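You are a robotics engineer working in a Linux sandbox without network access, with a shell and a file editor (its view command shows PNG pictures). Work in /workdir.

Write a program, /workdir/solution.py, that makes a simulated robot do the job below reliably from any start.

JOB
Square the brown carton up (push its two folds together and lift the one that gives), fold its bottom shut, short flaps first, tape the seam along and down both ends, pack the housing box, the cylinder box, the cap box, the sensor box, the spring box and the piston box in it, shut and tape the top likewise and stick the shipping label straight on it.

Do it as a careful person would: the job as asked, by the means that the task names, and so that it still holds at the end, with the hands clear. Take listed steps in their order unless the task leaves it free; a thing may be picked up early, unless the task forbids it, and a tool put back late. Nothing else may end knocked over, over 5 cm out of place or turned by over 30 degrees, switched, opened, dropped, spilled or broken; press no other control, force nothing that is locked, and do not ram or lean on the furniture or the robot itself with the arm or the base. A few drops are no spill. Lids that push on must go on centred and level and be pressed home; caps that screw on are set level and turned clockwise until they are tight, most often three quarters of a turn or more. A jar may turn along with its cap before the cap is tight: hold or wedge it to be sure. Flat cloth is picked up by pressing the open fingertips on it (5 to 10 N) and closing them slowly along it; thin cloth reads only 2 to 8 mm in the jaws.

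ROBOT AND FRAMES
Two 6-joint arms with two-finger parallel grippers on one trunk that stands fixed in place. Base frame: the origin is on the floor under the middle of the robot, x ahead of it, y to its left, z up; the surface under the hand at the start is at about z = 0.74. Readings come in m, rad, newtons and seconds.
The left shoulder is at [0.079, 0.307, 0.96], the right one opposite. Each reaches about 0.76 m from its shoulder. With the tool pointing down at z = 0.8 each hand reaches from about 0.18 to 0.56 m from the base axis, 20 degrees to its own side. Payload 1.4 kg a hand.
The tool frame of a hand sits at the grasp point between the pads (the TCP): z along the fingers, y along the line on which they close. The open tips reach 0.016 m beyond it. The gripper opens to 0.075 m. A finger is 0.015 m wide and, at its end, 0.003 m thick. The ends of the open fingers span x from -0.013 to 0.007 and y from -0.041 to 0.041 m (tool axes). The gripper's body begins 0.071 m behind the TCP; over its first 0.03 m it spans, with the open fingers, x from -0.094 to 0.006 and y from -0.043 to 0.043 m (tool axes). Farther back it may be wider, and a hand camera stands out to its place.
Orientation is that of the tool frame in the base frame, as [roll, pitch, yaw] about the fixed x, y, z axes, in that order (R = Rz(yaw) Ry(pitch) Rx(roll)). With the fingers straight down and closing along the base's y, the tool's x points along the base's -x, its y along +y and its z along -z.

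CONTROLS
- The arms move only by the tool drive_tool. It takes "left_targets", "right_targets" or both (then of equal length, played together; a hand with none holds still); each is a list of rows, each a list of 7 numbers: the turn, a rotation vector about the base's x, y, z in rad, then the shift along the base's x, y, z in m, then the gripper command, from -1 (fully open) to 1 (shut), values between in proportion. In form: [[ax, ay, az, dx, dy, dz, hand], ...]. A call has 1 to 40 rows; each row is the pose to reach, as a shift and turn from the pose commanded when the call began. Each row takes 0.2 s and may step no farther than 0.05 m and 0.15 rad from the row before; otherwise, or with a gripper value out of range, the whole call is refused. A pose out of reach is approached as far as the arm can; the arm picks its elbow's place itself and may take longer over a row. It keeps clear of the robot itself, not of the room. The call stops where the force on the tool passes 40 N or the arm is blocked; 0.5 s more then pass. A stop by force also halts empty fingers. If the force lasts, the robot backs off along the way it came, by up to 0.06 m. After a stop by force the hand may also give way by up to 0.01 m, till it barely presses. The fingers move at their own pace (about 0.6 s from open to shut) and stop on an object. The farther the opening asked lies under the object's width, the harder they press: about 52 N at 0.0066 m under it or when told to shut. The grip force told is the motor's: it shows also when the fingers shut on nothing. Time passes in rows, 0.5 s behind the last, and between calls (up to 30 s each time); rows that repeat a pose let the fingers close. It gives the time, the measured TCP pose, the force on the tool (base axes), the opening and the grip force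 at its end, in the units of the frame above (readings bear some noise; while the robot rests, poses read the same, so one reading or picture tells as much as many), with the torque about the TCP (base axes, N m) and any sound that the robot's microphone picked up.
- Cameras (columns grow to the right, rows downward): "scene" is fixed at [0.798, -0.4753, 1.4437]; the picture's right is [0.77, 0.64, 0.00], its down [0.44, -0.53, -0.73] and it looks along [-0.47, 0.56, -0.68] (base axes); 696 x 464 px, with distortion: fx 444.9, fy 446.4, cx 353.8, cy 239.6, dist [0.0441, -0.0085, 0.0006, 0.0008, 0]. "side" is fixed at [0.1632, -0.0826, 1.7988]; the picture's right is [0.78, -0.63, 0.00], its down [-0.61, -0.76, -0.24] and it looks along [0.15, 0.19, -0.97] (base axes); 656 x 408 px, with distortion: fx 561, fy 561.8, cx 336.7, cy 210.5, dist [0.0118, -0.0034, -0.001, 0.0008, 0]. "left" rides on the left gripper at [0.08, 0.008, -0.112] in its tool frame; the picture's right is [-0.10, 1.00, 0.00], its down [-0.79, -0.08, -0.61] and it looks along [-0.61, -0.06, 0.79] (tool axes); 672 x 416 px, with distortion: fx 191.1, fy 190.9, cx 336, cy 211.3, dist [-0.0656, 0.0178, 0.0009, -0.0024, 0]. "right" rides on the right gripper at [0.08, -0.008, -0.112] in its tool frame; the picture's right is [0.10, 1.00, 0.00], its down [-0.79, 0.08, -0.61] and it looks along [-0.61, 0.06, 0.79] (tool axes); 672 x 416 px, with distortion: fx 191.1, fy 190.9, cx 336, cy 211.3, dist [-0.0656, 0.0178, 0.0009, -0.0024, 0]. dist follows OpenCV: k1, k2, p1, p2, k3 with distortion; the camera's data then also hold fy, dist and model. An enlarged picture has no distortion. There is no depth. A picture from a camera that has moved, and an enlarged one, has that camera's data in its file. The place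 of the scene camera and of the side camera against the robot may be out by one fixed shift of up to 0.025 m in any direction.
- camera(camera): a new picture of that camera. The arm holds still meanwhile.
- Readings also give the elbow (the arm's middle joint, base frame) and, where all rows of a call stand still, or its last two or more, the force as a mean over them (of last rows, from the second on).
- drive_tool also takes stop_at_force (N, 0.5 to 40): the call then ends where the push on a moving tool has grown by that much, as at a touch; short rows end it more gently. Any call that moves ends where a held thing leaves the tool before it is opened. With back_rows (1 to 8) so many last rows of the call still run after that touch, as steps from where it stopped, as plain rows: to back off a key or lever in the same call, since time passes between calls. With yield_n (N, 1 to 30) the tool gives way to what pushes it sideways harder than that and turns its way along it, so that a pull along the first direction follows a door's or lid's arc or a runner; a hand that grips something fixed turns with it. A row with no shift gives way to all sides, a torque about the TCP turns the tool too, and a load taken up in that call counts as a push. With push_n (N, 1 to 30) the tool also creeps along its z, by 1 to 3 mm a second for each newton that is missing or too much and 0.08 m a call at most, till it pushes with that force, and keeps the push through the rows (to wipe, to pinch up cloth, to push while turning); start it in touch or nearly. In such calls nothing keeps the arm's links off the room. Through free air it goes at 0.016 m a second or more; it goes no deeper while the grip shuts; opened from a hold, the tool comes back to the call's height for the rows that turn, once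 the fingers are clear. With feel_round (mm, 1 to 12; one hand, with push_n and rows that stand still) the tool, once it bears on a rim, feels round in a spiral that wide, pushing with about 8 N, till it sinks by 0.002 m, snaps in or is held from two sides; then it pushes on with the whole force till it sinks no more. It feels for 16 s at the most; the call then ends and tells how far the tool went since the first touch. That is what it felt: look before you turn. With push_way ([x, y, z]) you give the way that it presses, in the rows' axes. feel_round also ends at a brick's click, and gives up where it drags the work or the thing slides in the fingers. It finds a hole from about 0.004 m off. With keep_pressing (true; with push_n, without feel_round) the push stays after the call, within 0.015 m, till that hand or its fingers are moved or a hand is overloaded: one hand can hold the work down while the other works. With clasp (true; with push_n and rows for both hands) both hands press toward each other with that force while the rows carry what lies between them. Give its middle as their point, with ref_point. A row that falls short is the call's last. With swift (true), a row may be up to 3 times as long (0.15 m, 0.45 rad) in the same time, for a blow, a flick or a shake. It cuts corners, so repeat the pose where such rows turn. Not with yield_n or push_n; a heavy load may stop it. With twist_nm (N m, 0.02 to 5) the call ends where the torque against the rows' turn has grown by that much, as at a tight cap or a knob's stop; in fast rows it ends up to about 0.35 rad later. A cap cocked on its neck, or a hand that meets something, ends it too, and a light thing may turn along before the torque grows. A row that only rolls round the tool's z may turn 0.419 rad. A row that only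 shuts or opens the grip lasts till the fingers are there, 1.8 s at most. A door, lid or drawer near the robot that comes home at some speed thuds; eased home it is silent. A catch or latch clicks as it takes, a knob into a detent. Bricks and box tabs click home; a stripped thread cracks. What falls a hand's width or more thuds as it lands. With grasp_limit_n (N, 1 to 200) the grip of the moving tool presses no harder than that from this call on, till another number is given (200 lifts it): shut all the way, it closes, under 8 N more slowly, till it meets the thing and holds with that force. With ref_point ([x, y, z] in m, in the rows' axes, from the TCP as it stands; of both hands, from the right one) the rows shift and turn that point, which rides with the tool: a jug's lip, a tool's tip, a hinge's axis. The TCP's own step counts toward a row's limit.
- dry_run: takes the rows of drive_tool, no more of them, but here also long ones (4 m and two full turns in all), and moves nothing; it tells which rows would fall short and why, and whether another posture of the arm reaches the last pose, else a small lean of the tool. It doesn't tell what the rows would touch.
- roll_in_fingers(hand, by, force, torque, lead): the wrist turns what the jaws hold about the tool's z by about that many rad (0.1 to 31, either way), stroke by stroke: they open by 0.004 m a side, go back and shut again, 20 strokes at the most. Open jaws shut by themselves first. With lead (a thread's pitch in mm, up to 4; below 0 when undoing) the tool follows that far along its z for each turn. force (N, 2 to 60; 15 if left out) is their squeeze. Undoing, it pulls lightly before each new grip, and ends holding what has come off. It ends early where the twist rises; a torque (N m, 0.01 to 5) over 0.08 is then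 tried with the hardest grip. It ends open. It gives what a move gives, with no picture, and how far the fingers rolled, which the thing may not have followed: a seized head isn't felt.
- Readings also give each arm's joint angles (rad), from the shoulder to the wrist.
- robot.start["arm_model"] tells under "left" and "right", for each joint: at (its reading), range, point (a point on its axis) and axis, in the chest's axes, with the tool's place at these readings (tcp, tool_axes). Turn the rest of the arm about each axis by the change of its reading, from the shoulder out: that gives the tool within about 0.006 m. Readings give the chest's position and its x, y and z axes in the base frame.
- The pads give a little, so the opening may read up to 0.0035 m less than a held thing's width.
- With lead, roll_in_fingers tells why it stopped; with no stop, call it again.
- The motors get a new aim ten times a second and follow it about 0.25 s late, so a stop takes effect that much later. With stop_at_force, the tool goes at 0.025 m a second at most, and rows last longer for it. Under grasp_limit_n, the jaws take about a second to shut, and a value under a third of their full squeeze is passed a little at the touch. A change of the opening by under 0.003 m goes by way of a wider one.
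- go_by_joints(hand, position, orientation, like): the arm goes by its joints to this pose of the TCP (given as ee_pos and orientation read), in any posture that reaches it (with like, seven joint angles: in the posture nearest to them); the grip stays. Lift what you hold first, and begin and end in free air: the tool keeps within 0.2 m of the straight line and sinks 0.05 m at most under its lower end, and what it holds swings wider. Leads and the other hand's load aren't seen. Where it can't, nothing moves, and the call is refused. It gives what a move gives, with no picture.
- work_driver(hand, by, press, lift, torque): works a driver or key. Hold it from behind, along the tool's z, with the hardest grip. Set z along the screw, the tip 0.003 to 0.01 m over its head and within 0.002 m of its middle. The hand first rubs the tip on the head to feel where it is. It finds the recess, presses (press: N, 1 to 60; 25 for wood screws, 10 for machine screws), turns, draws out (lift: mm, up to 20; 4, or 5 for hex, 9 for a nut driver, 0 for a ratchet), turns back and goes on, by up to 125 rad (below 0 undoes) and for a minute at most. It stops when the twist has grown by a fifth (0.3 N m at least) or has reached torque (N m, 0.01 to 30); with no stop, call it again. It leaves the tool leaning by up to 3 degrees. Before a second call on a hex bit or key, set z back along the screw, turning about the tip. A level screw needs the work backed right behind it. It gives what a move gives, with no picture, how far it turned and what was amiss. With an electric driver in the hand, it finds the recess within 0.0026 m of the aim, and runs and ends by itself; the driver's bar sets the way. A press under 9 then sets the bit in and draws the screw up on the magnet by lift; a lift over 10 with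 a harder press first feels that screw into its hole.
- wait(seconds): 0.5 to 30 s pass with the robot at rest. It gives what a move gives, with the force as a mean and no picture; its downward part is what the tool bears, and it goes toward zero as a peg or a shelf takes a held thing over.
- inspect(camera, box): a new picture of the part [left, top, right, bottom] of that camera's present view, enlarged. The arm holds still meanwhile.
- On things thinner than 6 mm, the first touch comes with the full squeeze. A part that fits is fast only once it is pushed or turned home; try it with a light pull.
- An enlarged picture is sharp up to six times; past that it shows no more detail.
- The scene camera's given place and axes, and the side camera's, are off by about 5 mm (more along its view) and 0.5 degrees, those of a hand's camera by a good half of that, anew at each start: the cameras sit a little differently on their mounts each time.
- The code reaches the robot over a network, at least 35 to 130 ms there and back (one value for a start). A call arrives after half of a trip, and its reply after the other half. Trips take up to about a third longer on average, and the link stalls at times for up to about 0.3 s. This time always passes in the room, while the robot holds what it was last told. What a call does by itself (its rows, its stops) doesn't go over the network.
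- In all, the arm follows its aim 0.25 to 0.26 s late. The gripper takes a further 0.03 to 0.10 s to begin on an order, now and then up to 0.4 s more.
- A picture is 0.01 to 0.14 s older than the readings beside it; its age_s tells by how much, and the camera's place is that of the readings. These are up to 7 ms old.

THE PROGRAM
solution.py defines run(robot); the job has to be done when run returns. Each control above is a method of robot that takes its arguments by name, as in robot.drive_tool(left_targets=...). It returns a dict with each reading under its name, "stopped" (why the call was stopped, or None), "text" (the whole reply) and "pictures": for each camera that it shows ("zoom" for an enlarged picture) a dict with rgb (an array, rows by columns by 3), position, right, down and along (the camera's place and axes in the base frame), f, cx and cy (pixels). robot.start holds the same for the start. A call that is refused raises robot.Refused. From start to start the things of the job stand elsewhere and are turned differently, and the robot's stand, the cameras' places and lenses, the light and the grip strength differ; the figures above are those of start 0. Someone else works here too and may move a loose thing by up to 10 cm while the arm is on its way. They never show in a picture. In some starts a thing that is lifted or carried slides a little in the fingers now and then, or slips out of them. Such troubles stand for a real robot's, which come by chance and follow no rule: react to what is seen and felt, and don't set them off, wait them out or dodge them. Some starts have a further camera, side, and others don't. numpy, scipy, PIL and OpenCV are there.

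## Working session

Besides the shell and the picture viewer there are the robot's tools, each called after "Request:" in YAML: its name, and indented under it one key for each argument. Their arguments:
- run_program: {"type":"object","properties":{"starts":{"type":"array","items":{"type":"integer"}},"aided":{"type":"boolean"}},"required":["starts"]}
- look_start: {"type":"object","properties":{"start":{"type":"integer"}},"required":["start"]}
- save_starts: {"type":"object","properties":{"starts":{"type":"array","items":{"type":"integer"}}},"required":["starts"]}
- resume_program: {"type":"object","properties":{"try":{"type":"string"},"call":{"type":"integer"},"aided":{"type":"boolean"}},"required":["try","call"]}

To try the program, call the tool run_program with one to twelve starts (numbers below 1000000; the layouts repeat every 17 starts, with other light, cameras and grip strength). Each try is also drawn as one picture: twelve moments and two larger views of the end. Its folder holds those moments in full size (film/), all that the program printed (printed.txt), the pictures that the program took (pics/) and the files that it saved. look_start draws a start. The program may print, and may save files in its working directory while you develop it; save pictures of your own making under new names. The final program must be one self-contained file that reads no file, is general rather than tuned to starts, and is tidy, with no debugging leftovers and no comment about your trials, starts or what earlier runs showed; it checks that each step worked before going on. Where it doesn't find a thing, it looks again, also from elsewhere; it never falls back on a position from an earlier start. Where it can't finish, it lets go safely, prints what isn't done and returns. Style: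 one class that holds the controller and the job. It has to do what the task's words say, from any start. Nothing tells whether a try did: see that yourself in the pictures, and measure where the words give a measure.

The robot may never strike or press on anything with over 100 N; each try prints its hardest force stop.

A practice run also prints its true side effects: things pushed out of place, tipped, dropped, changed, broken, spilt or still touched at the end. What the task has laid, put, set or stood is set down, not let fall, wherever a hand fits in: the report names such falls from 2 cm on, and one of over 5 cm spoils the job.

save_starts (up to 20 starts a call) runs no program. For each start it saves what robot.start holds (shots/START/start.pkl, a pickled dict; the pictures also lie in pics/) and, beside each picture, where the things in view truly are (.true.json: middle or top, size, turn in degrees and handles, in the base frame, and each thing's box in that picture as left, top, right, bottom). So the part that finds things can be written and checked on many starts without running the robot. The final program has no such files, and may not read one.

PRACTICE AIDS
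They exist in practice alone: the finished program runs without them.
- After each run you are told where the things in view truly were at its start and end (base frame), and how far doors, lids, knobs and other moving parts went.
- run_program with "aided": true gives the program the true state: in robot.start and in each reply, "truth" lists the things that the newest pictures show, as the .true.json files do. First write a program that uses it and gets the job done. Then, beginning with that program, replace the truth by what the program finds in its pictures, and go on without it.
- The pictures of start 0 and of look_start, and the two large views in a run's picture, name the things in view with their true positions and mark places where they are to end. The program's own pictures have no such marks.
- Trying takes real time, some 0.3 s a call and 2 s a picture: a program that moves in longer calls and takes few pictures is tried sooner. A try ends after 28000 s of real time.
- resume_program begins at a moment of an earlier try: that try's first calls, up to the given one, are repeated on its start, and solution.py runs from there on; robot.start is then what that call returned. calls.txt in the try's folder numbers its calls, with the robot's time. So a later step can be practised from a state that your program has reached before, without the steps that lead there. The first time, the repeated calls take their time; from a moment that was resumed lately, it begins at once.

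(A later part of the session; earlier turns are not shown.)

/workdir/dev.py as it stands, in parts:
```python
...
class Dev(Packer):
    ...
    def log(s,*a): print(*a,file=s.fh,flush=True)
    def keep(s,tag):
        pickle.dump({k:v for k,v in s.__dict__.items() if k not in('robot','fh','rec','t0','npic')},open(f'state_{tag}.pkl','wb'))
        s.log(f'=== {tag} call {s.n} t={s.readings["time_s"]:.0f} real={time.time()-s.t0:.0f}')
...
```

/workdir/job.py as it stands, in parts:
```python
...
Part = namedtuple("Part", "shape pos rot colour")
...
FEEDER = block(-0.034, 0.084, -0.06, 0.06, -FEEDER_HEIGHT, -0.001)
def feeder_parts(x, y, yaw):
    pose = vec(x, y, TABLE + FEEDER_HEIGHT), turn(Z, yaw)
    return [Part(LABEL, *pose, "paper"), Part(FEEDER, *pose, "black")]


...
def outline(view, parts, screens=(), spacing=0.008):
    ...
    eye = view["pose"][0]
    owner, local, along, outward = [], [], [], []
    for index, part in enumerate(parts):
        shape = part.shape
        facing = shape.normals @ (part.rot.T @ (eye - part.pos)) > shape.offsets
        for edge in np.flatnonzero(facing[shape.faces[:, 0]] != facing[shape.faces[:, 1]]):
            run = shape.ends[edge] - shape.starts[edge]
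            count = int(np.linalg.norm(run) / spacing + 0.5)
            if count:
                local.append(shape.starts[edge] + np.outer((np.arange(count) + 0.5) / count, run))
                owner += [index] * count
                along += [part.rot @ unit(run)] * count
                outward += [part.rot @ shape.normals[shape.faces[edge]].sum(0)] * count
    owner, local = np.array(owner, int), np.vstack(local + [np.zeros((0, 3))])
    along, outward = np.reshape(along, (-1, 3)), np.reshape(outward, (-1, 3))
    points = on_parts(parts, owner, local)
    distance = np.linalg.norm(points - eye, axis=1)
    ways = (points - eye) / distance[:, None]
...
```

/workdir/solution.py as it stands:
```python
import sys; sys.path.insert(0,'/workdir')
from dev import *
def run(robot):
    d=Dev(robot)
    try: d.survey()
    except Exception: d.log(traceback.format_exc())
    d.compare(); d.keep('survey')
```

```bash
cd /workdir
python3 - <<'E'
s=open('src/c_vision.py').read()
s=s.replace('Part(FEEDER, *pose, "black")','Part(FEEDER, *pose, "")').replace("            if count:\n","            if count and part.colour:\n")
open('src/c_vision.py','w').write(s)
E
sed -n 21,40p tools/s2.py; for r in 027 036; do echo "## $r"; tail -n +4 runs/${r}_*10/solution.py; done; tail -n +4 runs/037*/solution.py | head -5; grep -h "roll(" runs/03[89]*/solution.py
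```

```text
      u=Rz(psi)[:,0]; v=np.cross(Z,u)
      K=[gun(c,u,top,*k,phi) for k in((-.03,-.04,85),(0,.015,85),(.08,.012,75),(.16,.012,60),(.227,.012,40),(.245,-.045,38),(.26,-.03,90))]
      mr=min(aik('right',p,R)[1] for p,R,_ in K); SR=[arm_pts('right',p,R,.022)[0] for p,R,_ in K]; bd=min(map(body,SR)); best=(-1,)
      for uu,a,b,tw in itertools.product((-.06,0,.06),(-.3,0,.3,.6),(.3,.6,1,1.4),(-60,0,60)):
        R=frame(a*u-b*v-Z,x=-u)@Rz(tw); p=A([*c,top+.012])+uu*u+.055*v; m=aik('left',p,R)[1]
        if m<.15: continue
        S=arm_pts('left',p,R,0)[0]
        if (S[2:,2]-S[2:,3]).min()<top-.003: continue
        cl=min(min(clear(S,T),(np.linalg.norm(S[:,None,:3]-k[2][None,:,:3],axis=2)-S[:,None,3]-k[2][None,:,3]).min()) for T,k in zip(SR[2:],K[2:]))
        best=max(best,(cl,uu,a,b,tw))
      o+=f' | {psi}: m{np.degrees(mr):.0f} b{bd*1e3:.0f} c{best[0]*1e3:.0f}'.replace(', ',',')
    print(top,c,o)
## 027
    d=Dev(robot,(26,126))
    c,C=cframe(d); u=unit(C[:,0]*[1,1,0]); v=np.cross(Z,u); E=c+.1135*u+.049*Z
    def P(s,z,tilt,Fs=0,Fz=0): return gunP(d,E-s*u+z*Z,-u,tilt,-Fs*u+Fz*Z)
    def rep():
        r,G=roller(d); g=d.truth['red tape gun']; e=A(g['centre'])-(r-G@ROL)
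        d.log('    roller s,v,z',f3(A([-u,v,Z])@(r-E)*1e3,0),'true-read',f3(A([-u,v,Z])@e*1e3,0))
    d.go(right=[(A([.33,-.3,1.0]),d.cmd['right'][1]) if 0 else P(-.10,.0,70),P(-.03,-.035,90)],v=.03,w=.1); rep()
    d.go(right=P(-.012,-.035,90,6),v=.006,hold=3); rep(); zo(d,'scene',E,.09)
    d.go(right=P(-.012,-.0,90,5,2),v=.005,hold=2); rep(); zo(d,'scene',E,.09)
    d.go(right=[P(-.008,.008,90,4,-2),P(0,.012,90,2,-5),P(.05,.012,90,2,-7)],v=.005,hold=2); rep(); zo(d,'scene',E,.09)
    d.cam('scene'); cframe(d,(c,C)); d.save()
## 036
    d=Dev(robot,(35,158))
    c,C=A([.397,-.060,.861]),Rz(-69); u=unit(C[:,0]*[1,1,0]); v=np.cross(Z,u); E=c+.1135*u+.049*Z
    def P(s,z,tilt,Fs=0,Fz=0): return gunP(d,E-(s-.008)*u+(z-np.interp(tilt,[35,90],[-.006,.003]))*Z,-u,tilt,-Fs*u+Fz*Z)
    def rep():
        r,G=roller(d); g=d.truth['red tape gun']; e=A(g['centre'])-(r-G@ROL)
        d.log('    roller s,v,z',f3(A([-u,v,Z])@(r-E)*1e3,0),'tilt %.0f'%np.degrees(np.arctan2(-G[2,0],G[:,0]@u)),'true-read',f3(A([-u,v,Z])@e*1e3,0))
    for s,z,a,b in((.225,-.01,-1,-1),(.21,-.025,-1.5,-1),(.195,-.042,-1.5,-1)):
        d.go(right=P(s,z,35,a,b),v=.005,hold=1); rep()
    zo(d,'side',E-.227*u,.12)
    for t,s in((55,.205),(70,.21),(88,.21)): d.go(right=P(s,-.046,t,0,-1),v=.01,w=.07,hold=1); rep()
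    d.go(right=P(.25,-.04,90),v=.01); rep()
    p,R=d.pose("right")
    d.go(right=[(p+[0,0,.09],R),(p+[0.03,-.25,.1],R)])
    T=E-.19*u-.03*Z
    R=frame([.1,-.75,-.65],x=-X)
    d.go(left=[(A([.4,.35,.95]),DOWN,-1),(T-.12*R[:,2]-.03*R[:,0],R)])
    c=d.cam('left'); uv=project(c,T)[0]; d.zoom('left',[uv[0]-105,uv[1]-70,uv[0]+105,uv[1]+70])
    d.save()
    d=Dev(robot,(36,168))
    c,C=cframe(d,([.416,-.108,.861],Rz(-68))); u=unit(C[:,0]*[1,1,0]); v=np.cross(Z,u)
    S=pickle.load(open('/workdir/runs/026_start10/state.pkl','rb')); p,R=min((pickle.loads(S[k])[0]['right'] for k in S if k>120),key=lambda a:a[0][2])
    T=np.cross(R@d.mem['Rg'].T@(A([.01,0,0])-d.mem['pg']),4.3*Z)
    d.go(left=(A([.33,.25,.95]),DOWN,1),right=[(A([.3,-.35,1.0]),),d.loaded('right',p+.1*Z,R,4.3*Z,T=T),d.loaded('right',p+.01*Z,R,4.3*Z,T=T)])
    c,C=roll(d,c-.0357*Z,u,v,.078,.0847,None,(-.055,.05),5)
    roll(d,c,u,v,.0847,.078,None,(-.03,.012),5)
    c,C=roll(d,c,u,v,.1205,.078,None,(-.06,-.003),4)
```

```bash
cd /workdir && ls && ls runs | tail -60 && wc -l src/*.py dev.py
```

```text
__pycache__
dev.py
job.py
lib.py
pics
runs
shots
solution.py
src
start0
tools
v
002_start0
003_start16
004_start16
005_start10
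006_start10
007_start10
008_start10
009_start10
010_start10
011_start10
012_start10
013_start10
014_start10
015_start10
016_start10
017_start10
018_start10
019_start10
020_start10
021_start10
022_start10
023_start10
024_start10
025_start10
026_start10
027_start10
028_start10
029_start10
030_start10
031_start10
032_start10
033_start10
034_start10
035_start10
036_start10
037_start10
038_start10
039_start10
040_start10
041_start16
042_start10
043_start10
044_start10
046_start12
046_start161
046_start4
047_start10
047_start15
047_start161
047_start2
   92 src/a_geom.py
   95 src/b_arm.py
  404 src/c_vision.py
  286 src/d_core.py
  117 src/e_survey.py
   80 dev.py
 1074 total
```

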